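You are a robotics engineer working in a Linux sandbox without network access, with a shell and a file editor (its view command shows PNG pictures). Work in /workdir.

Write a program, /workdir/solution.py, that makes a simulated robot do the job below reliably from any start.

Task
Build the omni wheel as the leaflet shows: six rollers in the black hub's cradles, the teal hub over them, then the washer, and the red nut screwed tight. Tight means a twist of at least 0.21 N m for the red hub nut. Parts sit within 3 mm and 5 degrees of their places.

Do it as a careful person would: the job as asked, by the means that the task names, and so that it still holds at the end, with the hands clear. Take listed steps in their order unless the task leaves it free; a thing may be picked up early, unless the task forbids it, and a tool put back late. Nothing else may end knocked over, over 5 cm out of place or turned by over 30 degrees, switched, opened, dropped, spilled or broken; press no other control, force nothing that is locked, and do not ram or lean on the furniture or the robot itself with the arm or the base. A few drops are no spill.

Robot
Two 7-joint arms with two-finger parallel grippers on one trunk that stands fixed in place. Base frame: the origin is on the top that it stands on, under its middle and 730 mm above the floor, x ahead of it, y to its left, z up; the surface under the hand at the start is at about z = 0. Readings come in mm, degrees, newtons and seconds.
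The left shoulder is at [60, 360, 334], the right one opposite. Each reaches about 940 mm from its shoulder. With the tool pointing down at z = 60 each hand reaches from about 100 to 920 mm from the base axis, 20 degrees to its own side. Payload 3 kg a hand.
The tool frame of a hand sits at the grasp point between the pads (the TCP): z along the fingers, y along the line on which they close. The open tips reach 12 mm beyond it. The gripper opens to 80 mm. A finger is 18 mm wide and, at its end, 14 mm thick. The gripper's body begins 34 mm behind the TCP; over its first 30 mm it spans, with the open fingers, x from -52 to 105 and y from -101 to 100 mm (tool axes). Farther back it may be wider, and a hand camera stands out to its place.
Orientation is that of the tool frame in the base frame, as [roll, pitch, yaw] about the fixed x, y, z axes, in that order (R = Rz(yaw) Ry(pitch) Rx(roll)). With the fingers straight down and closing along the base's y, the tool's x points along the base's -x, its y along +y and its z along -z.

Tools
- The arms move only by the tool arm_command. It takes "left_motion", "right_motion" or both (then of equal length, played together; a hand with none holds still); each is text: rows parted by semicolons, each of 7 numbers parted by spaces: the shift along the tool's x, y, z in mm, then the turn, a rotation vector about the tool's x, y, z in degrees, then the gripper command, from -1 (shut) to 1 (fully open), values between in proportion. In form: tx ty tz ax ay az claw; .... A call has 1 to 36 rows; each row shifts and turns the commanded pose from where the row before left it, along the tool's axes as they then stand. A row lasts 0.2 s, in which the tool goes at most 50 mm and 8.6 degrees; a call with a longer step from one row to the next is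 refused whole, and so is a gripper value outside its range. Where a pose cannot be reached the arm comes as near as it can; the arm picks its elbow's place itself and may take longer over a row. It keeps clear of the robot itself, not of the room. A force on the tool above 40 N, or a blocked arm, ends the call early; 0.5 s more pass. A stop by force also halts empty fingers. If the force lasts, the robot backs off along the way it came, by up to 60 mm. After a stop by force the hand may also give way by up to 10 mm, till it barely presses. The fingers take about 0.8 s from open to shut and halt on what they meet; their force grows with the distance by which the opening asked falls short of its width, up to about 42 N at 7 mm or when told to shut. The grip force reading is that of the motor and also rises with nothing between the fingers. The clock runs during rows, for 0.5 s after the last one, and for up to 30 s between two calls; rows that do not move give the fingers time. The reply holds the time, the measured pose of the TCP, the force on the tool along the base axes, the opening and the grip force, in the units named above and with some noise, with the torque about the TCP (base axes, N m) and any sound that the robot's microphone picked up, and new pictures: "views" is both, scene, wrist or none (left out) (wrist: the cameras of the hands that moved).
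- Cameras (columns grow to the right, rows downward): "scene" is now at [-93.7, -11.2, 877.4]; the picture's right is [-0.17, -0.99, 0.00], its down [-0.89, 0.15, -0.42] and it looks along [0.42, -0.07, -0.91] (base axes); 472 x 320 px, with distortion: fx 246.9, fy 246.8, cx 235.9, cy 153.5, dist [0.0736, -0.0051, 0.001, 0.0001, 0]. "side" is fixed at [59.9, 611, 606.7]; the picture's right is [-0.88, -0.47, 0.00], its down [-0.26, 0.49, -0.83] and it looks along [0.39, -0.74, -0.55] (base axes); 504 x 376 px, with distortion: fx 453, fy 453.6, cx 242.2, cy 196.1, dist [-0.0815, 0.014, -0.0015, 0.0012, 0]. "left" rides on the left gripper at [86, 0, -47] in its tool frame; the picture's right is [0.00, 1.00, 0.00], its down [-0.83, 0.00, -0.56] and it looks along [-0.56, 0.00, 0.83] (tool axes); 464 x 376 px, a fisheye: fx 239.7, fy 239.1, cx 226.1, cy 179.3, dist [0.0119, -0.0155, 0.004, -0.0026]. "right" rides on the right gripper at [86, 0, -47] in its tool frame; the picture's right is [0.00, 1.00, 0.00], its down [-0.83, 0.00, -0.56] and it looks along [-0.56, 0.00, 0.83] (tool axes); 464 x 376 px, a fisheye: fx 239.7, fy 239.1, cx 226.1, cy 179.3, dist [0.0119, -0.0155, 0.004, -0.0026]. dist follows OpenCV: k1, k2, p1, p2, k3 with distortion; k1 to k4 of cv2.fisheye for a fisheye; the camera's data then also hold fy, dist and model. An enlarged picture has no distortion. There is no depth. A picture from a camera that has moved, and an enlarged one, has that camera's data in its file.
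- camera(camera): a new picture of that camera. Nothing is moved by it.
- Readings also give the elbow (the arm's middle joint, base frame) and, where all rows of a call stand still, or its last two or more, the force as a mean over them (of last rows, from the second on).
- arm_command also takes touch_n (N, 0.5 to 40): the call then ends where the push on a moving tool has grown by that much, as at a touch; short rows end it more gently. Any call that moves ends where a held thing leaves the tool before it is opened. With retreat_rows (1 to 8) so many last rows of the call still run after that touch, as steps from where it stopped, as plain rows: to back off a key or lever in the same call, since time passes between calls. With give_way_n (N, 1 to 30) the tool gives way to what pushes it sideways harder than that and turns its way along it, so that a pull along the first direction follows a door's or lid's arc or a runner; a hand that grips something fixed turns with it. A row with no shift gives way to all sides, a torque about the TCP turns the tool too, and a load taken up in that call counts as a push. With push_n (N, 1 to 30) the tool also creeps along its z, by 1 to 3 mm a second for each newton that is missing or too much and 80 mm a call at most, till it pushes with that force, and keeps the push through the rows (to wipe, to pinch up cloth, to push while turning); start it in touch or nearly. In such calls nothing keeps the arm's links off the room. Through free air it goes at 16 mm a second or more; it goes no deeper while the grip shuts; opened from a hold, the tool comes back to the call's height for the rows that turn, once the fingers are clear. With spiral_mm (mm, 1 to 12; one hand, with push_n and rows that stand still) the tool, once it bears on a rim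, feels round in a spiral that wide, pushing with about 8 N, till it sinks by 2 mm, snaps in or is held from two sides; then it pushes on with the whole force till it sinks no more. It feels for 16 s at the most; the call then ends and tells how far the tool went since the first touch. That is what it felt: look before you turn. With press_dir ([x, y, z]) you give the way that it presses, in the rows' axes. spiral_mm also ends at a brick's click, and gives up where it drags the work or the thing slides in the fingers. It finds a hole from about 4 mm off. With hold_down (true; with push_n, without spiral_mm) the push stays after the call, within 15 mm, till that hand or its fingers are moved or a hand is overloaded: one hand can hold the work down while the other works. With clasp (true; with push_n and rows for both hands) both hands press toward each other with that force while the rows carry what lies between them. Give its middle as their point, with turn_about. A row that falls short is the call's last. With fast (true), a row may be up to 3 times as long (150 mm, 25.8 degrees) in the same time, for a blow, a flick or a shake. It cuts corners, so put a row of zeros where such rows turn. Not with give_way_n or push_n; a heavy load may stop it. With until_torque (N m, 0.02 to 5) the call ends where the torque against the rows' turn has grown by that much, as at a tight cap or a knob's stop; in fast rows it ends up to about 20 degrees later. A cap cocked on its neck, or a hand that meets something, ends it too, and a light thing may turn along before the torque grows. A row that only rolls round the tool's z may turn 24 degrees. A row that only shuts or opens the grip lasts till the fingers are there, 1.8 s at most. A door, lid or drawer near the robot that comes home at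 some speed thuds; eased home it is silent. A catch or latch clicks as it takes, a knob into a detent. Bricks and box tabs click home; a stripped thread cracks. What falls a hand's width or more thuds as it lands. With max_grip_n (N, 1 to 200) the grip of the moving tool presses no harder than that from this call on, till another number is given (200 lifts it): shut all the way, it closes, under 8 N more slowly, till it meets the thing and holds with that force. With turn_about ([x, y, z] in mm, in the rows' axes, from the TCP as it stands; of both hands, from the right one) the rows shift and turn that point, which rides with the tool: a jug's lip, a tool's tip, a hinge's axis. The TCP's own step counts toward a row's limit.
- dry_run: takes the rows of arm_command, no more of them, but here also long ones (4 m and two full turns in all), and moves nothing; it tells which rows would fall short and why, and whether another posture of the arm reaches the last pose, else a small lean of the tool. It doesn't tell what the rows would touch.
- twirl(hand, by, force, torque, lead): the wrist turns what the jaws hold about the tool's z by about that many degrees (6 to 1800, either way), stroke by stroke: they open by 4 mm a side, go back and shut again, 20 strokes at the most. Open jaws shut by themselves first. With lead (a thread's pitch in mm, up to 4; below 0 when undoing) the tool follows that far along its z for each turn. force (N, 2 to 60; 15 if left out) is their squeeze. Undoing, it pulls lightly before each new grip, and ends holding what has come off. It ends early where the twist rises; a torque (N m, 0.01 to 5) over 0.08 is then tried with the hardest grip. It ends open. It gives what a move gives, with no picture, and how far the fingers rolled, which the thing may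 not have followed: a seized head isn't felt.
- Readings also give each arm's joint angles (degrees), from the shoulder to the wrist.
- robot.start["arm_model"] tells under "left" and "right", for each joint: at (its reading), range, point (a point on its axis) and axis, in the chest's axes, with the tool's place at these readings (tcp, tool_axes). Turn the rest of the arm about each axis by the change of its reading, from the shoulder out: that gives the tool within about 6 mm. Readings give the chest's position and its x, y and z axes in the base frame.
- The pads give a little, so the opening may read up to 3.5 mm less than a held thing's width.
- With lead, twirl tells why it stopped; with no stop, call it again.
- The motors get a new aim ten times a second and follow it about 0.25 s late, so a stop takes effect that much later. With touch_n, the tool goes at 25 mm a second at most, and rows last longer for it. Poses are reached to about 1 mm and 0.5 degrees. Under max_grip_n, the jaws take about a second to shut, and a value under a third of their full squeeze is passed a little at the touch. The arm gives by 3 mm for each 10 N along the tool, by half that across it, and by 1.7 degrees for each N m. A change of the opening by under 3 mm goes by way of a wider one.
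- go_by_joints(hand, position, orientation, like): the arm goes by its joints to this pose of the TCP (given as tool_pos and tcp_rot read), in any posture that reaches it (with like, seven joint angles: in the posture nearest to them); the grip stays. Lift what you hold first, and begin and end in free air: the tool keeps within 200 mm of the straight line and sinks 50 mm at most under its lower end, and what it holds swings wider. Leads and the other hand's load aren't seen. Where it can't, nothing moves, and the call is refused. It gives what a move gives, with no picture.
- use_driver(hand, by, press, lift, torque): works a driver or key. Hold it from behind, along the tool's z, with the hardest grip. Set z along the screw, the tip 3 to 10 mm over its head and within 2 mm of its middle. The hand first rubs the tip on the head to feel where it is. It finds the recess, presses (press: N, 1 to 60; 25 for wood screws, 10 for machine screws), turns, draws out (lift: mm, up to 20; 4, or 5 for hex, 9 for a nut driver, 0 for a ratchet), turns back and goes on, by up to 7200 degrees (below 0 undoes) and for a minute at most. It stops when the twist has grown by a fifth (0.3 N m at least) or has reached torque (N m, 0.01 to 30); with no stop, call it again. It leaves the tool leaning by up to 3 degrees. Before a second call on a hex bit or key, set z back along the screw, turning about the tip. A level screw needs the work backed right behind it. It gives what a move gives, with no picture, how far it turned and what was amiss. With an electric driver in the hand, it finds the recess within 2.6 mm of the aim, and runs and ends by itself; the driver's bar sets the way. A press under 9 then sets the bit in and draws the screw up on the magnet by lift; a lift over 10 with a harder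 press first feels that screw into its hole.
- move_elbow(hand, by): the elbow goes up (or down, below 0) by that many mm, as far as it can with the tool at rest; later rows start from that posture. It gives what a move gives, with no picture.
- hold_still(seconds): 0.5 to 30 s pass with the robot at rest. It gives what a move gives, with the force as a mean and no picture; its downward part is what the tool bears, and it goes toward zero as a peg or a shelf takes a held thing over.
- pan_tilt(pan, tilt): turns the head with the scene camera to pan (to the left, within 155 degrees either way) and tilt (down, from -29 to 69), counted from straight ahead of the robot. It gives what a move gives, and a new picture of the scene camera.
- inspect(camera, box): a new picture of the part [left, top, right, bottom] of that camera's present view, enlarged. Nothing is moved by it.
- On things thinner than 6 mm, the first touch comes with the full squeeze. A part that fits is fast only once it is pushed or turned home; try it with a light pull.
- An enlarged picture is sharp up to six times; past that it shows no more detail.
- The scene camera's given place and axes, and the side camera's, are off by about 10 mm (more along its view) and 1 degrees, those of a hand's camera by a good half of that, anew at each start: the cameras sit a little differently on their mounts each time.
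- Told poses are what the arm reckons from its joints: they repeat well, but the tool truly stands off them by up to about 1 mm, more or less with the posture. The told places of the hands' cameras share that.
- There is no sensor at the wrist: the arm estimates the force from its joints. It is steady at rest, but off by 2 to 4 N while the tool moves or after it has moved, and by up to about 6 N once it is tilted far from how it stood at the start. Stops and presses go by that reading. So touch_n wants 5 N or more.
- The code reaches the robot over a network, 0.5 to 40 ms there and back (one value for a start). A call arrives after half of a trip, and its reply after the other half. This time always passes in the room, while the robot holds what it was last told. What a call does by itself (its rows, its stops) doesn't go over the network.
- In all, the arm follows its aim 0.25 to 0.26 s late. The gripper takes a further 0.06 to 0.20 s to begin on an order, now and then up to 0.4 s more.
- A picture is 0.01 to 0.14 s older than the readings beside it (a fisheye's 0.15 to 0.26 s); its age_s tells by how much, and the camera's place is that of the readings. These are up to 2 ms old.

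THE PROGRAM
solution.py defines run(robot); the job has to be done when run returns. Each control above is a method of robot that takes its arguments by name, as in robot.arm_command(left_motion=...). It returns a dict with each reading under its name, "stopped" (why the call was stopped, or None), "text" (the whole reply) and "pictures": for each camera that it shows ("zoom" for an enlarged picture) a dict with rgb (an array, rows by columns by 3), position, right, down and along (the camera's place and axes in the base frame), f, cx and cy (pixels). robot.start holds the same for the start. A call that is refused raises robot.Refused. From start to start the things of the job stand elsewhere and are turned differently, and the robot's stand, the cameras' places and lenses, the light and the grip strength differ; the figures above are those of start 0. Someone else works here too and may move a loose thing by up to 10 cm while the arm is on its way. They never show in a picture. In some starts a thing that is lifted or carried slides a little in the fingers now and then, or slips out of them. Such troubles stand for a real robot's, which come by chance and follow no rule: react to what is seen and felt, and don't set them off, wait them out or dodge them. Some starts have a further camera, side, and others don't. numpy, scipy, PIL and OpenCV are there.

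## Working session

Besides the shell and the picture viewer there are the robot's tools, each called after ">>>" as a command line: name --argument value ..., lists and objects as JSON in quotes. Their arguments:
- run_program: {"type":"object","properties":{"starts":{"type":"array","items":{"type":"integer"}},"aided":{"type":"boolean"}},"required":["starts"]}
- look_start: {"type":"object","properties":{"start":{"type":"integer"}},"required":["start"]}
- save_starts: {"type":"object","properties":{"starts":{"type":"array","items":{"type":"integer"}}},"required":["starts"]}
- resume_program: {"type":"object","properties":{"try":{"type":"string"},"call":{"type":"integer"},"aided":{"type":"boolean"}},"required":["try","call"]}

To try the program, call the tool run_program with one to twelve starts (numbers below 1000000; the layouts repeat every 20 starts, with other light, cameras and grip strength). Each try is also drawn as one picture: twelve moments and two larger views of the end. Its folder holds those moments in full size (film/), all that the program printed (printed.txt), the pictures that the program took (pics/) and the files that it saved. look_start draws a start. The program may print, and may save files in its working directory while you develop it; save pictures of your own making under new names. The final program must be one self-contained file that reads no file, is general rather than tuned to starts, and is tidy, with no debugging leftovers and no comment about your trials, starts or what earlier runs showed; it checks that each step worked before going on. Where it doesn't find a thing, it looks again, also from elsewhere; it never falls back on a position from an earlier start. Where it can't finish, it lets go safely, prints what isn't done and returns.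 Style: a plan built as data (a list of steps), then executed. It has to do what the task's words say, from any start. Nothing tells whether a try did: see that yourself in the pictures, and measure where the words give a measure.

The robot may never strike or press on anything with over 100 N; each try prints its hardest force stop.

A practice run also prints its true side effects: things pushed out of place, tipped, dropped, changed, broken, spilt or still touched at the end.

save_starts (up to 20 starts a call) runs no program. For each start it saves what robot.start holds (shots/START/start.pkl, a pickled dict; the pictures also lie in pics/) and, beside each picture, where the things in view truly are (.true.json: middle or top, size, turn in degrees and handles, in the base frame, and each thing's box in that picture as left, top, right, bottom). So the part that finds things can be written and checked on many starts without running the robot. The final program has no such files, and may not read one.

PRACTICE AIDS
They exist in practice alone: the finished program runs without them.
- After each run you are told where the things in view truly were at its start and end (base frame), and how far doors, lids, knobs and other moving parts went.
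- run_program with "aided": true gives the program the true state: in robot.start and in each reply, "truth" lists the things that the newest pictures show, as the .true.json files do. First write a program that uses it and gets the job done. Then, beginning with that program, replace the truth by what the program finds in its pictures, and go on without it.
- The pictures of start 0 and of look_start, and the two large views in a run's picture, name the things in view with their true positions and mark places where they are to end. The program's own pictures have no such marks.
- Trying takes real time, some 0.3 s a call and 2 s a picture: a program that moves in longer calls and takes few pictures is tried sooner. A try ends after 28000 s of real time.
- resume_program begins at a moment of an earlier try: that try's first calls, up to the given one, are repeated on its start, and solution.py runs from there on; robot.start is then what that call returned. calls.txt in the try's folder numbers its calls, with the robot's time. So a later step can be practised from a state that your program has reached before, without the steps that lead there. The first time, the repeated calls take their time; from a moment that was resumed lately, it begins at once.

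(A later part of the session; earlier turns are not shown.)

```bash
cd /workdir && cat src/c_fit.py src/d_world.py
```

```text
# ---------------------------------------------------------------- fitting shapes to pictures

def lathe(profile, count=36):
    """Points of a round body about z; profile lists (radius, z)."""
    return np.vstack([circle(radius, z, count) for radius, z in profile])


def block(xs, ys, zs):
    return np.array(list(itertools.product(xs, ys, zs)), float)


def sixfold(points):
    return [apply(turn('z', 60 * k), points) for k in range(6)]


def shares(rgb):
    """Red, green and blue as shares of the strongest of them."""
    c = rgb.astype(np.float32) + 2
    return np.moveaxis(c / c.max(-1, keepdims=True), -1, 0)


def below(value, limit, soft=0.12):
    return np.clip(0.5 + (limit - value) / (2 * soft), 0, 1)


def orange(rgb):
    r, g, b = shares(rgb)
    return np.minimum.reduce([below(g, 0.66), below(-g, -0.24, 0.06), below(b, 0.4), below(-rgb[..., 0].astype(float), -25, 10)])


def red(rgb):
    r, g, b = shares(rgb)
    return np.minimum.reduce([below(g - b, 0.16, 0.06), below(g, 0.55), below(-rgb[..., 0].astype(float), -22, 10)])


def teal(rgb):
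    r, g, b = shares(rgb)
    return np.minimum.reduce([below(r, 0.45, 0.08), below(-g, -0.85), below(-rgb[..., 1].astype(float), -25, 10)])


def hull(view, points):
    """Indices and pixels of the corners of a convex body's outline, anticlockwise."""
    pixels = view.project(points)
    corners = cv2.convexHull(pixels.astype(np.float32), returnPoints=False)[:, 0]
    return corners, pixels[corners]


def outward(corners):
    along = unit(np.roll(corners, -1, 0) - corners)
    return np.c_[along[:, 1], -along[:, 0]]


def covered(pixels, corners, margin):
    return np.einsum('nka,ka->nk', pixels[:, None] - corners, outward(corners)).max(1) < margin


def outline(view, pieces, T, screens, spacing=1.0):
    """Points on the visible outline of convex pieces at pose T, with their normals in the picture."""
    scale = view.focal[0] / norm(T[:3, 3] - view.eye)
    hulls = [hull(view, apply(T, piece)) for piece in pieces]
    hidden = [hull(view, screen)[1] for screen in screens]
    points, normals = [], []
    for piece, (index, corners) in zip(pieces, hulls):
        ends = np.cumsum(norm(np.roll(corners, -1, 0) - corners))
        marks = np.arange(0.25, ends[-1], spacing * scale)
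        edge = np.searchsorted(ends, marks)
        back = ((ends[edge] - marks) / np.diff(ends, prepend=0)[edge])[:, None]
        found = piece[index[edge]] * back + piece[np.roll(index, -1)[edge]] * (1 - back)
        pixels = view.project(apply(T, found))
        keep = view.shows(pixels, 6)
        for other in [c for _, c in hulls if c is not corners] + hidden:
            keep &= ~covered(pixels, other, 0.7 * scale)
        points.append(found[keep])
        normals.append(outward(corners)[edge[keep]])
    return np.vstack(points), np.vstack(normals)


def edges_near(view, colour, pixels, normals, reach):
    """For each pixel, how far along its normal the colour ends, and whether it clearly does."""
    steps = np.linspace(-1, 1, 61) * (reach + 4)
    rgb = view.sample(view.rgb, pixels[:, None] + normals[:, None] * steps[:, None])
    span = max(2, round(3.5 / (steps[1] - steps[0])))
    total = np.cumsum(colour(rgb), 1)
    drop = (2 * total[:, span:-span] - total[:, :-2 * span] - total[:, 2 * span:]) / span
    best = (drop * (1 - 0.5 * (steps[span:-span] / steps[-1]) ** 2)).argmax(1)
    rows = np.arange(len(pixels))
    window = rgb[rows[:, None], best[:, None] + np.arange(2 * span + 1)]
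    inside, outside = window[:, :2].mean(1), window[:, -2:].mean(1)
    mix = np.einsum('nka,na->nk', window - outside[:, None], inside - outside) / (norm(inside - outside)[:, None] ** 2 + 1)
    return steps[best] + (np.clip(mix, 0, 1).sum(1) - 0.5) * (steps[1] - steps[0]), drop[rows, best] > 0.3


def soft(misses):
    """Misses tamed so that the large ones count little."""
    return np.sign(misses) * np.sqrt(np.log1p(misses ** 2))


def fit_outline(views, pieces, colour, T, belief, reaches=(4, 3, 2, 1, 0.6), screens=lambda view, T: []):
    """Pose near T at which the outline lies on the colour's edges, and the share of it that does.

    belief(T) gives further misses, in standard deviations; reaches are the search widths in mm."""
    share = 0.0
    for reach in reaches:
        marks = []
        for view in views:
            scale = view.focal[0] / norm(T[:3, 3] - view.eye)
            points, normals = outline(view, pieces, T, screens(view, T))
            pixels = view.project(apply(T, points))
            offsets, clear = edges_near(view, colour, pixels, normals, reach * scale)
            marks.append((view, points[clear], normals[clear], (pixels + normals * offsets[:, None])[clear],
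                          max(0.3 * reach * scale, 0.6), len(points)))
        if sum(len(m[1]) for m in marks) < 12:
            return T, 0.0

        def misses(x):
            return np.concatenate([(((view.project(apply(T @ nudge(x), points)) - seen) * normals).sum(1) + x[6]) / noise
                                   for view, points, normals, seen, noise, _ in marks])

        def softened(x):
            return np.r_[soft(misses(x)), belief(T @ nudge(x)), x[:6] / 50, x[6] / 0.3]

        x = least_squares(softened, np.zeros(7), max_nfev=8).x
        share = (np.abs(misses(x)) < 2).sum() / sum(m[5] for m in marks)
        T = T @ nudge(x)
    return T, share


def silhouette(view, bodies, swell=0):
    """Mask of the convex bodies in the picture, grown by swell pixels."""
    mask = np.zeros(view.rgb.shape[:2], np.uint8)
    for body in bodies:
        corners = np.clip(hull(view, body)[1], -4000, 4000)
        cv2.fillConvexPoly(mask, np.round(corners * 8).astype(np.int32), 1, shift=3)
    return cv2.dilate(mask, np.ones((2 * swell + 1,) * 2, np.uint8)) > 0


def slide_onto(view, pieces, T, score):
    """How well the shape matches a score picture at best, and its pose moved level to that spot."""
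    shrink = min(1.0, 1.5 * norm(T[:3, 3] - view.eye) / view.focal[0])
    shape, score = (cv2.resize(image.astype(np.float32), None, fx=shrink, fy=shrink, interpolation=cv2.INTER_AREA)
                    for image in (silhouette(view, [apply(T, piece) for piece in pieces]), score))
    rim = cv2.dilate(shape, np.ones((7, 7), np.uint8)) - shape
    if shape.sum() < 10 or rim.sum() < 10:
        return 0.0, T
    x, y, w, h = cv2.boundingRect((rim + shape > 0).astype(np.uint8))
    stencil = (shape / shape.sum() - 0.6 * rim / rim.sum())[y:y + h, x:x + w]
    match = cv2.matchTemplate(np.pad(score, ((h // 2,), (w // 2,))), stencil, cv2.TM_CCORR)
    _, best, _, (u, v) = cv2.minMaxLoc(match)
    pixel = view.project(T[:3, 3]) + np.array([u - w // 2 - x, v - h // 2 - y]) / shrink
    return best, pose(view.at_height(pixel, T[2, 3]), T[:3, :3])


def slopes(view, blur):
    """How fast the three colours change along the picture's columns and rows, per blur pixels."""
    image = np.log(cv2.GaussianBlur(view.rgb.astype(np.float32), (0, 0), blur) + 12)
    return [np.stack(np.gradient(image[..., c], axis=(1, 0)), -1) * blur for c in range(3)]


def edge_strength(field, pixels, normals):
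    """From 0 to 1: how clearly an edge crosses each normal at its pixel."""
    flat = pixels.astype(np.float32).reshape(-1, len(normals), 2)
    found = np.stack([cv2.remap(plane, flat, None, cv2.INTER_LINEAR) for plane in field], -2)
    across = norm((found * normals[:, None]).sum(-1))
    along = norm((found * normals[:, None, ::-1] * [1, -1]).sum(-1))
    excess = np.maximum(across - 1.5 * along, 0)
    return excess / (excess + 0.02)


def rim_points(view, rims, T, screens):
    """Visible points of round edges at pose T, and their normals in the picture.

    Each rim is (radius, z, the range of its outward direction's share towards the camera in which it shows)."""
    toward = unit(apply(inv(T), view.eye) * [1, 1, 0])
    rings = [circle(1, count=int(6 * radius)) for radius, _, _ in rims]
    points = np.vstack([ring[(ring @ toward >= low) & (ring @ toward <= high)] * radius + UP * z
                        for ring, (radius, z, (low, high)) in zip(rings, rims)])
    pixels = view.project(apply(T, points))
    tangents = unit(view.project(apply(T @ turn('z', 0.5), points)) - pixels)
    keep = view.shows(pixels, 4)
    for screen in screens:
        keep &= ~covered(pixels, hull(view, screen)[1], 0.4 * view.focal[0] / norm(T[:3, 3] - view.eye))
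    return points[keep], tangents[keep, ::-1] * [1, -1]


def fit_rims(view, rims, starts, belief, screens, reach):
    """Pose within reach mm of one of the starts at which round edges of any colour match best, and how well."""
    scale = view.focal[0] / norm(starts[0][:3, 3] - view.eye)
    coarse, fine = (slopes(view, max(0.7, blur * scale)) for blur in (0.25, 0.1))
    steps = np.arange(-reach, reach + 0.1, 0.35) * scale
    shifts = block(steps, steps, [0])[:, :2]
    guesses = []
    for T in starts:
        points, normals = rim_points(view, rims, T, screens)
        if len(points) > 30:
            scores = edge_strength(coarse, view.project(apply(T, points)) + shifts[:, None], normals).mean(1)
            ray = view.rays(view.project(T[:3, 3]) + shifts[scores.argmax()])
            T = pose(view.eye + ray * norm(T[:3, 3] - view.eye), T[:3, :3])
            guesses.append((scores.max() - (soft(belief(T)) ** 2).sum() / 200, T))
    best = (starts[0], 0.0, -np.inf)
    for _, T in sorted(guesses, key=lambda guess: -guess[0])[:3]:
        for field, size in ((coarse, 1.0), (fine, 0.3)):
            points, normals = rim_points(view, rims, T, screens)
            axes = np.column_stack([*view.pose[:3, :2].T, 3 * unit(T[:3, 3] - view.eye)])

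            def placed(x):
                return pose(axes @ x[:3]) @ T @ nudge([0, 0, 0, *(5 * x[3:]), 0])

            def match(P):
                return edge_strength(field, view.project(apply(P, points)), normals).mean()

            found = minimize(lambda x: (belief(placed(x)) ** 2).sum() / 200 - match(placed(x)), np.zeros(5), method='Nelder-Mead',
                             options={'initial_simplex': size * 0.3 * np.eye(6, 5, -1), 'xatol': 0.02, 'fatol': 1e-3})
            T = placed(found.x)
        best = max(best, (T, match(T), -found.fun), key=lambda fit: fit[2])
    return best[:2]


# ---------------------------------------------------------------- solids and clearance

def box(xs, ys, zs, rounding=0.0):
    """A solid: its pose, its half sizes and the radius of its upright edges."""
    low, high = np.transpose([xs, ys, zs]).astype(float)
    return pose((low + high) / 2), (high - low) / 2, rounding


def post(x, y, radius, bottom, top):
    return box((x - radius, x + radius), (y - radius, y + radius), (bottom, top), radius)


def rod(a, b, radius):
    a, b = np.array(a, float), np.array(b, float)
    axes = Rotation.align_vectors([unit(b - a)], [UP])[0].as_matrix()
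    return pose((a + b) / 2, axes), np.array([radius, radius, norm(b - a) / 2]), radius


def moved(T, solids):
    return [(T @ P, half, rounding) for P, half, rounding in solids]


def corners_of(solid):
    P, half, _ = solid
    return apply(P, block(*np.c_[-half, half]))


class Obstacles:
    def __init__(self, solids):
        self.back = np.array([inv(P) for P, _, _ in solids])
        self.half = np.array([half for _, half, _ in solids])
        self.rounding = np.array([rounding for _, _, rounding in solids])

    def distances(self, points, which=slice(None)):
        back, rounding = self.back[which], self.rounding[which, None]
        over = np.abs(points @ back[:, :3, :3].transpose(0, 2, 1) + back[:, None, :3, 3]) - self.half[which, None]
        beside = beyond_corner(over[..., 0] + rounding, over[..., 1] + rounding) - rounding
        return beyond_corner(beside, over[..., 2])

    def clearance(self, balls, T=np.eye(4)):
        """The least gap to a cloud of balls (x, y, z, radius) at pose T, up to 20 mm."""
        points = apply(T, balls[:, :3])
        middle = points.mean(0)
        near = self.distances(middle[None])[:, 0] < (norm(points - middle) + balls[:, 3]).max() + 20
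        return (self.distances(points, near) - balls[:, 3]).min(initial=20.0)


def beyond_corner(a, b):
    return np.hypot(np.maximum(a, 0), np.maximum(b, 0)) + np.minimum(np.maximum(a, b), 0)


def balls(points, radius):
    return np.c_[points, np.full(len(points), radius)]


def shell(xs, ys, zs, step):
    """Points over the faces of a box."""
    axes = [np.linspace(a, b, math.ceil(abs(b - a) / step) + 1) for a, b in (xs, ys, zs)]
    points = block(*axes)
    return points[((points == points.min(0)) | (points == points.max(0))).any(1)]


FINGER = np.vstack([balls(shell((-9, 9), (0, np.interp(z, (-22, -6), (26, 14.5))), (z, z), 4.9), 0.0 if z > -8 else 1.0)
                    for z in (12, 8, 4, 0, -6, -11, -16, -22, -28)])
PALM = np.vstack([balls(shell((-20, 20), (-101, 101), (-34, -34), 10), 4), balls(shell((-26, 26), (-101, 101), (-55, -115), 30), 6),
                  balls(shell((-52, -31), (-28, 28), (-44, -82), 14), 5), balls(shell((72, 106), (-12, 12), (-49, -83), 17), 5),
                  balls(lathe([(50, -105), (60, -135), (50, -165)], 10), 15)])


@functools.lru_cache(maxsize=64)
def gripper(opening):
    """The gripper as two clouds of balls in the tool frame."""
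    finger = FINGER + [0, opening / 2, 0, 0]
    return [np.vstack([finger, finger * [1, -1, 1, 1]]), PALM]


def limbs(bones):
    """Balls along the arm from the elbow to the flange."""
    return np.vstack([balls(np.linspace(bones[1], bones[2], 8), 70), balls(np.linspace(bones[2], bones[3], 3), 62)])


def arm_solids(hand):
    bones = hand.arm.bones(hand.posture)
    return ([rod(a - 60 * unit(b - a), b + 60 * unit(b - a), 70) for a, b in zip(bones, bones[1:])]
            + moved(hand.tool, [box((-60, 115), (-110, 110), (-210, 20))]))


TRUNK = [post(0, 0, 52, 0, 45), rod((0, 0, 0), (-20, 0, 250), 30), rod((-20, 0, 250), (-140, 0, 900), 35),
         *(solid for y in (-360, 360) for solid in (
             post(60, y, 100, 0, 140), post(60, y, 75, 140, 300), rod((60, y - 125, 334), (60, y + 125, 334), 70)))]

# The kit board and the black hub, about the foot of the hub's axis.
BOARD = box((-108, 92), (-290, 290), (0, BOARD_TOP))
BOARD_PEGS = [post(0, -145, 14.5, 8, 13), post(0, -145, 7.5, 8, 21), post(-38, -245, 4, 8, 16),
              post(40, -245, 10, 8, 17), post(40, -245, 4, 8, 22),
              *(box((x - 3, x + 3), (y - 6.2, y + 6.2), (8, 24)) for x in (-52, -16, 25, 61) for y in (118, 171.4, 225))]
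CRADLES = [solid for k in range(6) for solid in moved(turn('z', 60 * k), [
    box((35, 43), (-5, 5), (8, 25)), box((43, 52), (-9.5, 9.5), (8, 25))])]
SPINDLE = [post(0, 0, 15, 8, 13.5), post(0, 0, 12, 8, 21), post(0, 0, 8, 8, 35.5), post(0, 0, 4, 8, 53)]
SPOKES = [solid for k in range(3) for solid in moved(turn('z', 60 * k), [box((-50, 50), (-4.5, 4.5), (8, 14))])]
WORKSPACE = [box((-900, 900), (-1200, 1200), (-50, 0)), box((400, 900), (-1200, 1200), (0, 1200)),
             box((-110, 900), (640, 1200), (0, 1200))]
WASHER_POST = pose([40, -245, 18.5])

# The leaflet, about the middle of its front foot; LEAFLET_FACE has x to the right and y up the page.
LEAFLET_FACE = turn('y', 26.8) @ pose(axes=np.array([[0, 0, -1], [-1, 0, 0], [0, 1, 0]]))
LEAFLET = moved(LEAFLET_FACE, [box((-211, 211), (2, 300), (-90, 0))])
LEAFLET_FIGURES = [(-150, 97, 11, 9), (-114, 129, 11, 9), (126, 68.5, 52, 52), (-25, 73, 67, 41), (-151, 47, 45, 29)]


# ---------------------------------------------------------------- the parts

Grip = namedtuple('Grip', 'cost hold width')
Part = namedtuple('Part', 'kind pose')


def grips(width, level, bite, least, pitches, offsets, yaws=(0,), cost=0.0):
    """Ways to hold a part across its y axis at the height level, the tips reaching bite beyond it."""
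    return [Grip(cost + abs(pitch) / 10 + abs(offset) / 3,
                 pose([offset, 0, TIP - max(least, bite - 9 * abs(math.sin(math.radians(pitch))))])
                 @ turn('y', 180 + pitch) @ turn('z', yaw) @ pose([0, 0, -level]), width)
            for pitch in pitches for offset in offsets for yaw in yaws]


def tilted(tilts, headings):
    return [turn('z', heading) @ turn('y', tilt) for tilt in tilts for heading in headings]


class Kind:
    """What is known of a part. In its own frame it lies flat, with its middle at the origin."""

    def __init__(self, name, colour, pieces, solids, axis, turns, attitudes, grips, seats, pins=()):
        self.name, self.colour, self.pieces, self.solids, self.axis = name, colour, pieces, solids, axis
        self.turns, self.attitudes, self.grips, self.seats, self.pins = np.array(turns), attitudes, grips, seats, pins
        self.points = np.vstack(pieces)
        self.radius = norm(self.points).max()
        self.balls = balls(np.vstack([self.points[::3], *pins]), 1.0)

    def bodies(self, T):
        return [apply(T, piece) for piece in self.pieces]


ROLLER = Kind(
    'roller', orange,
    [apply(turn('y', 90), lathe([(9.98 - 2.2 * (z / 15) ** 2, z) for z in np.linspace(-15, 15, 11)]))],
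    [rod((-15, 0, 0), (15, 0, 0), 9), rod((-8, 0, 0), (8, 0, 0), 10), rod((-19.5, 0, 0), (19.5, 0, 0), 2)], 0,
    [turn('z', flip) @ turn('x', spin) for flip in (0, 180) for spin in range(-180, 180, 4)],
    tilted([0], range(0, 180, 15)) + tilted([35], range(0, 360, 30)),
    grips(20, 0, 4, 3, range(-40, 41, 10), (0, -3, 3, -6, 6, -9, 9)) + grips(39, 0, 4, 4, [0], (0, -5, 5), [90], 5),
    [turn('z', 30 + 60 * k) @ pose([42, 0, 19]) @ turn('z', 90) for k in range(6)],
    [block((15 * end, 19.5 * end), (-2, 2), (-2, 2)) for end in (1, -1)])
TEAL_HUB = Kind(
    'teal hub', teal,
    [lathe([(15.65, -7.5), (15.65, 7.5)]), *sixfold(block((12, 38), (-3.3, 3.3), (-7.5, -0.8))),
     *sixfold(np.vstack([block([x], (-w, w), (-7.5, -1)) for x, w in ((36.9, 3.4), (49.6, 10.15), (50.65, 0.1))]))],
    [post(0, 0, 16, -7.5, 7.5), *(s for k in range(6) for s in moved(turn('z', 60 * k), [
        box((0, 40), (-3, 3), (-7.5, -1)), box((39, 51), (-10, 10), (-7.5, -1))]))], 2,
    [turn('z', 60 * k) for k in range(6)], tilted([0], range(0, 60, 6)),
    grips(32, 4.5, 4, 0, range(-30, 31, 10), (0, -4, 4), (0, 15, 30, 45)), [pose([0, 0, 29.7])])
WASHER = Kind(
    'washer', None, [lathe([(14, -1.5), (14, 1.5)])], [post(0, 0, 14, -1.5, 1.5)], 2,
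    [turn('z', spin) for spin in range(0, 360, 15)], [np.eye(4)],
    grips(28, 0, 3.5, 2.5, range(-20, 21, 10), [0]) + grips(28, 0, 1, 1, [0], (0, -4, 4), cost=2), [pose([0, 0, 38.7])])
WASHER_RIMS = [(13.56, 1.5, (-1, 1)), (14, 1.12, (0, 1)), (14, -1.12, (0.2, 1)), (5.19, 1.5, (-1, 1)), (4.35, 0.75, (-1, 0))]
NUT = Kind(
    'nut', red, [lathe([(12.9, -3.9), (13.6, -3.2), (13.6, 5.8), (12.9, 6.5)]), lathe([(8.5, -6.5), (8.5, -3.9)])],
    [post(0, 0, 14, -6.5, 6.5)], 2,
    [turn('z', spin) for spin in range(0, 360, 15)], [np.eye(4)] + tilted((20, 40), range(0, 360, 45)),
    grips(28, 1.5, 4.5, 2, range(-50, 51, 10), (0, -4, 4)), [pose([0, 0, 46.7])])
```

```bash
cd /workdir && cat src/e_see.py src/f_plan.py
```

```text
# ---------------------------------------------------------------- finding things

def blue(rgb):
    r, g, b = shares(rgb)
    return below(r - b, -0.03, 0.1)


def find_bulky(view, hub):
    """Solids for large dark things, such as a tote, that stand behind the board."""
    level, places = view.from_above(view.rgb.max(-1), apply(hub, [200, 0, 45]), 620, 5.0)
    near = apply(inv(hub), places)
    behind = (near[..., 0] > 105) & (near[..., 0] < 390) & (level > 0)
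    mask = (behind & (level < 0.55 * np.median(level[behind]))).astype(np.uint8)
    mask = cv2.morphologyEx(mask, cv2.MORPH_OPEN, np.ones((4, 4), np.uint8))
    count, labels, stats, _ = cv2.connectedComponentsWithStats(mask)
    solids = []
    for label in 1 + np.flatnonzero(stats[1:, 4] * 25 > 12000):
        low, high = np.percentile(near[labels == label], (0.5, 99.5), axis=0)
        solids.append(box((low[0] - 5, high[0] + 5), (low[1] - 10, high[1] + 10), (0, 95)))
    return moved(hub, solids)


def find_leaflet(view, hub):
    """Pose of the leaflet behind the board, found by the outlines of its coloured figures, or None."""
    r, g, b = shares(view.rgb)
    vivid = np.clip(np.abs(r - g - np.median(r - g)) / 0.25, 0, 1)

    def marks(grow):
        return apply(LEAFLET_FACE, np.vstack([circle(1, count=16) * [a + grow, b + grow, 0] + [x, y, 0]
                                              for x, y, a, b in LEAFLET_FIGURES]))

    def placed(x):
        return hub @ pose([x[0], x[1], 0]) @ turn('z', x[2])

    def contrast(image, points):
        values = view.sample(image, view.project(points))
        return values[..., :80].mean(-1) - values[..., 80:].mean(-1)

    coarse, fine = np.vstack([marks(-7), marks(9)]), np.vstack([marks(-3), marks(3)])
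    blurred = cv2.GaussianBlur(vivid, (0, 0), 2 * view.focal[0] / view.eye[2])
    shifts = block(range(100, 281, 5), range(-140, 141, 5), [0])
    best = (-1, None)
    for yaw in range(-20, 21, 2):
        scores = contrast(blurred, apply(hub, apply(turn('z', yaw), coarse) + shifts[:, None]))
        best = max(best, (scores.max(), [*shifts[scores.argmax(), :2], yaw]))
    x = np.array(best[1])
    found = minimize(lambda v: -contrast(vivid, apply(placed(v), fine)), x, method='Nelder-Mead',
                     options={'initial_simplex': x + np.vstack([np.zeros(3), np.diag([3, 3, 1])]), 'xatol': 0.1})
    return placed(found.x) if -found.fun > 0.25 else None


def board_yaw(view, hub):
    """The board's yaw, from its edges, or None."""
    def level(T):
        return np.r_[T[2, 3] / 0.5, T[:2, 2] / 0.003]

    T, share = fit_outline([view], [corners_of(BOARD)], blue, hub, level, (14, 10, 6, 4, 3))
    return bearing(T[:3, 0]) if share > 0.5 else None


def levelled(kind, T):
    """The same part, with its own z as nearly upward as its symmetry allows."""
    if kind.axis == 2:
        return T
    side = np.cross(UP, T[:3, 0])
    if norm(side) < 0.1:
        return T
    return pose(T[:3, 3], np.column_stack([T[:3, 0], unit(side), np.cross(T[:3, 0], unit(side))]))


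def slant(kind, T):
    """How far a part is from lying flat, in degrees."""
    return abs(angle(T[:3, kind.axis], UP) - (90 if kind is ROLLER else 0))


def misfit(kind, T, seat):
    """How far a part is from a seat: distance and angle, heeding its symmetry."""
    askew = angle(T[:3, kind.axis], seat[:3, kind.axis])
    if kind is ROLLER:
        askew = min(askew, 180 - askew)
    if kind is TEAL_HUB:
        askew = max(askew, abs(wrap(bearing(T[:3, 0]) - bearing(seat[:3, 0]), 60)))
    return norm(T[:3, 3] - seat[:3, 3]), askew


def fit_part(views, kind, T, belief, screens=(), reaches=(4, 3, 2, 1, 0.6)):
    if kind is WASHER:
        ray = unit(T[:3, 3] - views[0].eye)
        starts = [pose(ray * further) @ T for further in (0, -3, 3)]
        T, match = fit_rims(views[0], WASHER_RIMS, starts, belief, screens, reaches[0])
        return T, match / 0.75

    def hiding(view, at):
        return [*screens, *(apply(at, pin) for pin in kind.pins)]

    return fit_outline(views, kind.pieces, kind.colour, T, belief, reaches, hiding)


def near_to(expected, shift, swing):
    """The belief that a part is about where it is expected."""
    return lambda T: np.r_[(T[:3, 3] - expected[:3, 3]) / shift, rotvec(inv(expected) @ T) / swing]


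def ball_about(middle, radius):
    return middle + np.vstack([circle(radius, z, 12) for z in (-radius / 3, radius / 3)])


class Bench:
    """What has been seen on the table."""

    def __init__(self, hub):
        self.hub = hub
        self.leaflet = None
        self.bulky = []
        self.parts = []

    def seats(self, kind):
        return [self.hub @ seat for seat in kind.seats]

    def sits_in(self, part, seat):
        off, askew = misfit(part.kind, part.pose, seat)
        return off < 2.2 and askew < 5

    def seated(self, part):
        return any(self.sits_in(part, seat) for seat in self.seats(part.kind))

    def loose(self, kind):
        return [part for part in self.parts if part.kind is kind and not self.seated(part)]

    def free_seats(self, kind):
        return [seat for seat in self.seats(kind)
                if not any(part.kind is kind and self.sits_in(part, seat) for part in self.parts)]

    def forget(self, part):
        self.parts = [other for other in self.parts if other is not part]

    def furniture(self):
        return moved(self.hub, WORKSPACE) + self.bulky + (moved(self.leaflet, LEAFLET) if self.leaflet is not None else [])

    def solids(self, without=None):
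        return (self.furniture() + moved(self.hub, [BOARD] + BOARD_PEGS + CRADLES + SPINDLE + SPOKES)
                + [solid for part in self.parts if part is not without for solid in moved(part.pose, part.kind.solids)])

    def ground(self, points):
        """Height of the table or the board under the points."""
        over = np.abs(apply(inv(self.hub @ BOARD[0]), points)[..., :2]) - BOARD[1][:2]
        return BOARD_TOP * np.clip(0.5 - over.max(-1) / 3, 0, 1)

    def gap(self, kind, T):
        points = apply(T, np.vstack([kind.points, *kind.pins]))
        return (points[:, 2] - self.ground(points)).min()

    def resting(self, kind, T):
        return raised(T, -self.gap(kind, T))

    def lies(self, kind):
        """The belief that a part rests on the ground, likely level."""
        return lambda T: np.r_[3 * soft(self.gap(kind, T) / 1.5), (T[2, 0] if kind is ROLLER else T[:2, 2]) / 0.3]

    def search(self, view, kind, around, score, screens):
        """The pose of the part that best explains a score picture, or None."""
        spot = view.at_height(view.project(around), 15)
        matches = [slide_onto(view, kind.pieces, pose(spot) @ attitude, score) for attitude in kind.attitudes]
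        fits = []
        for level in (True, False):
            for match, T in sorted((m for m in matches if (slant(kind, m[1]) < 1) == level), key=lambda m: -m[0])[:2]:
                if match > 0.45:
                    for _ in range(2):
                        T = pose(view.at_height(view.project(T[:3, 3]), self.resting(kind, T)[2, 3]), T[:3, :3])
                    fits.append(fit_part([view], kind, T, self.lies(kind), screens))
        T, share = max(fits, key=lambda fit: fit[1] - slant(kind, fit[0]) / 250, default=(None, 0))
        return levelled(kind, T) if share > 0.5 else None

    def shadows(self, view, kind, swell):
        """Mask of the known parts of a kind and of the furniture that bears colours like theirs."""
        bodies = [body for part in self.parts if part.kind is kind for body in kind.bodies(part.pose)]
        page = apply(self.leaflet @ LEAFLET_FACE, shell((-205, 205), (12, 297), (0, 0), 20))
        return (silhouette(view, bodies, swell)
                | silhouette(view, [page] + [corners_of(solid) for solid in self.bulky]))

    def still_there(self, view, part, screens):
        others = [body for other in self.parts if other.pose[2, 3] > part.pose[2, 3] + 3
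                  for body in other.kind.bodies(other.pose)]
        shape = silhouette(view, part.kind.bodies(part.pose)) & ~silhouette(view, others + screens)
        return shape.sum() < 10 or part.kind.colour(view.rgb[shape]).mean() > 0.55

    def update(self, hand):
        """Checks the known parts against a wide picture, and looks closer at what is new in it."""
        wide, fingers = hand.view(), hand.fingers()
        self.parts = [part for part in self.parts if part.kind is WASHER or self.still_there(wide, part, fingers)]
        for kind in (TEAL_HUB, NUT, ROLLER):
            mask = (kind.colour(wide.rgb) > 0.5) & ~self.shadows(wide, kind, 2)
            _, _, stats, middles = cv2.connectedComponentsWithStats(mask.astype(np.uint8))
            for pixels, middle in sorted(zip(stats[1:, 4], middles[1:]), key=lambda blob: -blob[0]):
                spot = wide.at_height(middle, 15)
                area = pixels * (norm(spot - wide.eye) / wide.focal[0]) ** 2
                x, y, _ = apply(inv(self.hub), spot)
                wanted = len(kind.seats) - sum(part.kind is kind for part in self.parts)
                if wanted > 0 and 0.2 < area / kind.radius ** 2 < 9 and -330 < x < 390 and abs(y) < 540:
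                    view = hand.zoom(ball_about(spot, kind.radius + 35))
                    for _ in range(wanted):
                        T = self.search(view, kind, spot, kind.colour(view.rgb) * ~self.shadows(view, kind, 1), fingers)
                        if T is None:
                            break
                        self.parts.append(Part(kind, T))


# ---------------------------------------------------------------- planning

STAND_OFF = 40.0
Grasp = namedtuple('Grasp', 'cost tool grip opening')
Drop = namedtuple('Drop', 'cost tool place')


def leans(tools):
    return np.degrees(np.arccos(np.clip(-tools[:, 2, 2], -1, 1)))


def glide(A, B, middle, long_way):
    """Poses from A to B: round the point middle, or straight if that is None; turning either way round."""
    spin = (B @ inv(A))[:3, :3]
    yaw = math.degrees(math.atan2(spin[1, 0] - spin[0, 1], spin[0, 0] + spin[1, 1]))
    lean = rotvec(inv(turn('z', yaw) @ A) @ B)
    yaw -= long_way * math.copysign(360, yaw)
    a, b = A[:3, 3], B[:3, 3]
    count = math.ceil(max(norm(b - a) / 20, (abs(yaw) + norm(lean)) / 7.5, 1))
    poses = []
    for s in np.arange(1, count + 1) / count:
        place = a + s * (b - a)
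        if middle is not None:
            u, v = (a - middle)[:2], (b - middle)[:2]
            place[:2] = middle[:2] + unit((place - middle)[:2]) * (norm(u) + s * (norm(v) - norm(u)))
        poses.append(pose(place, (turn('z', yaw * s) @ A @ nudge([0, 0, 0, *(lean * s)]))[:3, :3]))
    return poses


class Planner:
    """Finds grasps, ways to set down, and routes for one hand, clear of everything but the given part."""

    def __init__(self, bench, hand, other, without=None):
        self.bench, self.hand = bench, hand
        beside = arm_solids(other) if other else []
        self.solids = bench.solids(without)
        self.things = Obstacles(self.solids + TRUNK + beside)
        self.large = Obstacles(bench.furniture() + TRUNK[:3] + beside)

    def clearance(self, tools, clouds):
        least = 20.0
        for T in tools:
            for cloud in clouds:
                least = min(least, self.things.clearance(cloud, T))
                if least < 0:
                    return least
        return least

    def arm_clear(self, q):
        return self.large.clearance(limbs(self.hand.arm.bones(q))) > 0

    def best_first(self, costs, tools, above, judge):
        """Yields (cost, index, extra) for the usable tools, cheapest first.

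        above gives the pose that a tool comes from; judge gives its clearance and the extra."""
        order = np.argsort(costs, kind='stable')
        order = order[np.isfinite(costs[order]) & self.hand.arm.may_reach(tools[order])]
        found = []
        for first in range(0, len(order), 24):
            batch = order[first:first + 24]
            clear = [(i, gap, extra) for i in batch for gap, extra in [judge(i)] if gap > 0.3]
            if clear:
                postures, strain = self.hand.arm.solve([T for i, _, _ in clear for T in (tools[i], above(tools[i]))])
                found += [(costs[i] + worst + 0.7 * max(0, 3 - gap), i, extra)
                          for (i, gap, extra), q, worst in zip(clear, postures[::2], strain.reshape(-1, 2).max(1))
                          if np.isfinite(worst) and self.arm_clear(q)]
            found.sort(key=lambda entry: entry[0])
            while found and found[0][0] <= costs[batch[-1]] + 1:
                yield found.pop(0)
        yield from found

    def grasps(self, part, choices, near=None):
        """Yields the ways to pick up a part by the given grips, best first; near favours a tool pose."""
        kind = part.kind
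        tools = np.concatenate([part.pose @ kind.turns @ inv(grip.hold) for grip in choices])
        which = np.repeat(np.arange(len(choices)), len(kind.turns))
        lean = leans(tools)
        costs = np.where(lean < 58, np.array([grip.cost for grip in choices])[which] + lean / 12, np.inf)
        if near is not None:
            swing = Rotation.from_matrix((inv(near) @ tools)[:, :3, :3]).magnitude()
            costs += np.degrees(swing) / 20

        def judge(i):
            way = [backed(tools[i], by) for by in (0, 10, 22, STAND_OFF)]
            width = choices[which[i]].width
            snug = self.clearance(way, gripper(width + 5))
            roomy = self.clearance(way, gripper(width + 10)) if snug > 0.3 else snug
            return (roomy, width + 10) if roomy > min(snug - 0.5, 2) else (min(snug, 2), width + 5)

        for cost, i, opening in self.best_first(costs, tools, lambda T: backed(T, STAND_OFF), judge):
            yield Grasp(cost, tools[i], choices[which[i]], opening)

    def drops(self, kind, hold, width, places, near=None):
        """Yields the ways to set a held part down at one of the places, best first."""
        tools = np.concatenate([place @ kind.turns @ inv(hold) for place in places])
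        lean = leans(tools)
        costs = np.where(lean < 52, lean / 15, np.inf)
        if near is not None:
            costs += np.degrees(Rotation.from_matrix((inv(near) @ tools)[:, :3, :3]).magnitude()) / 150

        def judge(i):
            way = [tools[i], backed(tools[i], 15), backed(tools[i], STAND_OFF), raised(tools[i], 15), raised(tools[i], 35)]
            return self.clearance(way, gripper(width + 5)), None

        for cost, i, _ in self.best_first(costs, tools, lambda T: raised(T, 35), judge):
            yield Drop(cost, tools[i], tools[i] @ hold)

    def spare_places(self, kind, hands):
        """Roomy places on the board where a part can lie flat, if possible within the reach of both hands."""
        spots = np.array([self.bench.hub @ pose([x, y, BOARD_TOP]) for x in range(-80, 51, 13) for y in range(-220, 131, 14)])
        disc = balls(np.vstack([circle(r, 0, 24) for r in np.linspace(3, kind.radius + 8 * (kind is not TEAL_HUB), 5)]), 0)
        raised_things = Obstacles([solid for solid in self.solids if corners_of(solid)[:, 2].max() > BOARD_TOP + 1])
        room = np.array([raised_things.clearance(disc, raised(T, 4)) for T in spots])
        shared = np.all([hand.arm.may_reach(np.array([downward(T[:3, 3] + UP * 80, 0) for T in spots])) for hand in hands], 0)
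        best = [i for i in np.argsort(-room - 20 * shared, kind='stable') if room[i] > 3][:4]
        return [self.bench.resting(kind, spots[i] @ turn('z', yaw))
                for i in best for yaw in (range(0, 180, 30) if kind is ROLLER else [0])]

    def route(self, goal, load=None):
        """A clear path from where the hand is to goal, or None; load is a cloud of balls that it carries."""
        hand, here = self.hand, self.hand.tool
        clouds = gripper(hand.opening) + ([] if load is None else [load])
        needed = min(4.0, self.clearance([here, goal], clouds) - 0.5)
        over_hub = apply(self.bench.hub, [0, 0, 0])
        for height, middle, long_way in itertools.product((None, 85, 120, 180, 250, 330), (hand.arm.points[1], None, 'hub'), (0, 1)):
            if height is None:
                stops = [here, goal]
            else:
                stops = [here, *(raised(T, height - T[2, 3]) for T in (here, goal)), goal]
            if isinstance(middle, str):
                if height is None:
                    continue
                stops[2:2] = [pose(over_hub + UP * height, T[:3, :3]) for T in (here, goal)]
                middle = None
            path = [T for A, B in zip(stops, stops[1:])
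                    for T in glide(A, B, middle, long_way and apart(A, B)[1] > 30)]
            if (long_way and apart(here, goal)[1] <= 30) or self.clearance(path, clouds) < needed:
                continue
            postures = hand.arm.track(hand.posture, path)
            if postures and all(self.arm_clear(q) for q in postures[::3]) and hand.in_reach(path):
                return path
        return None
```

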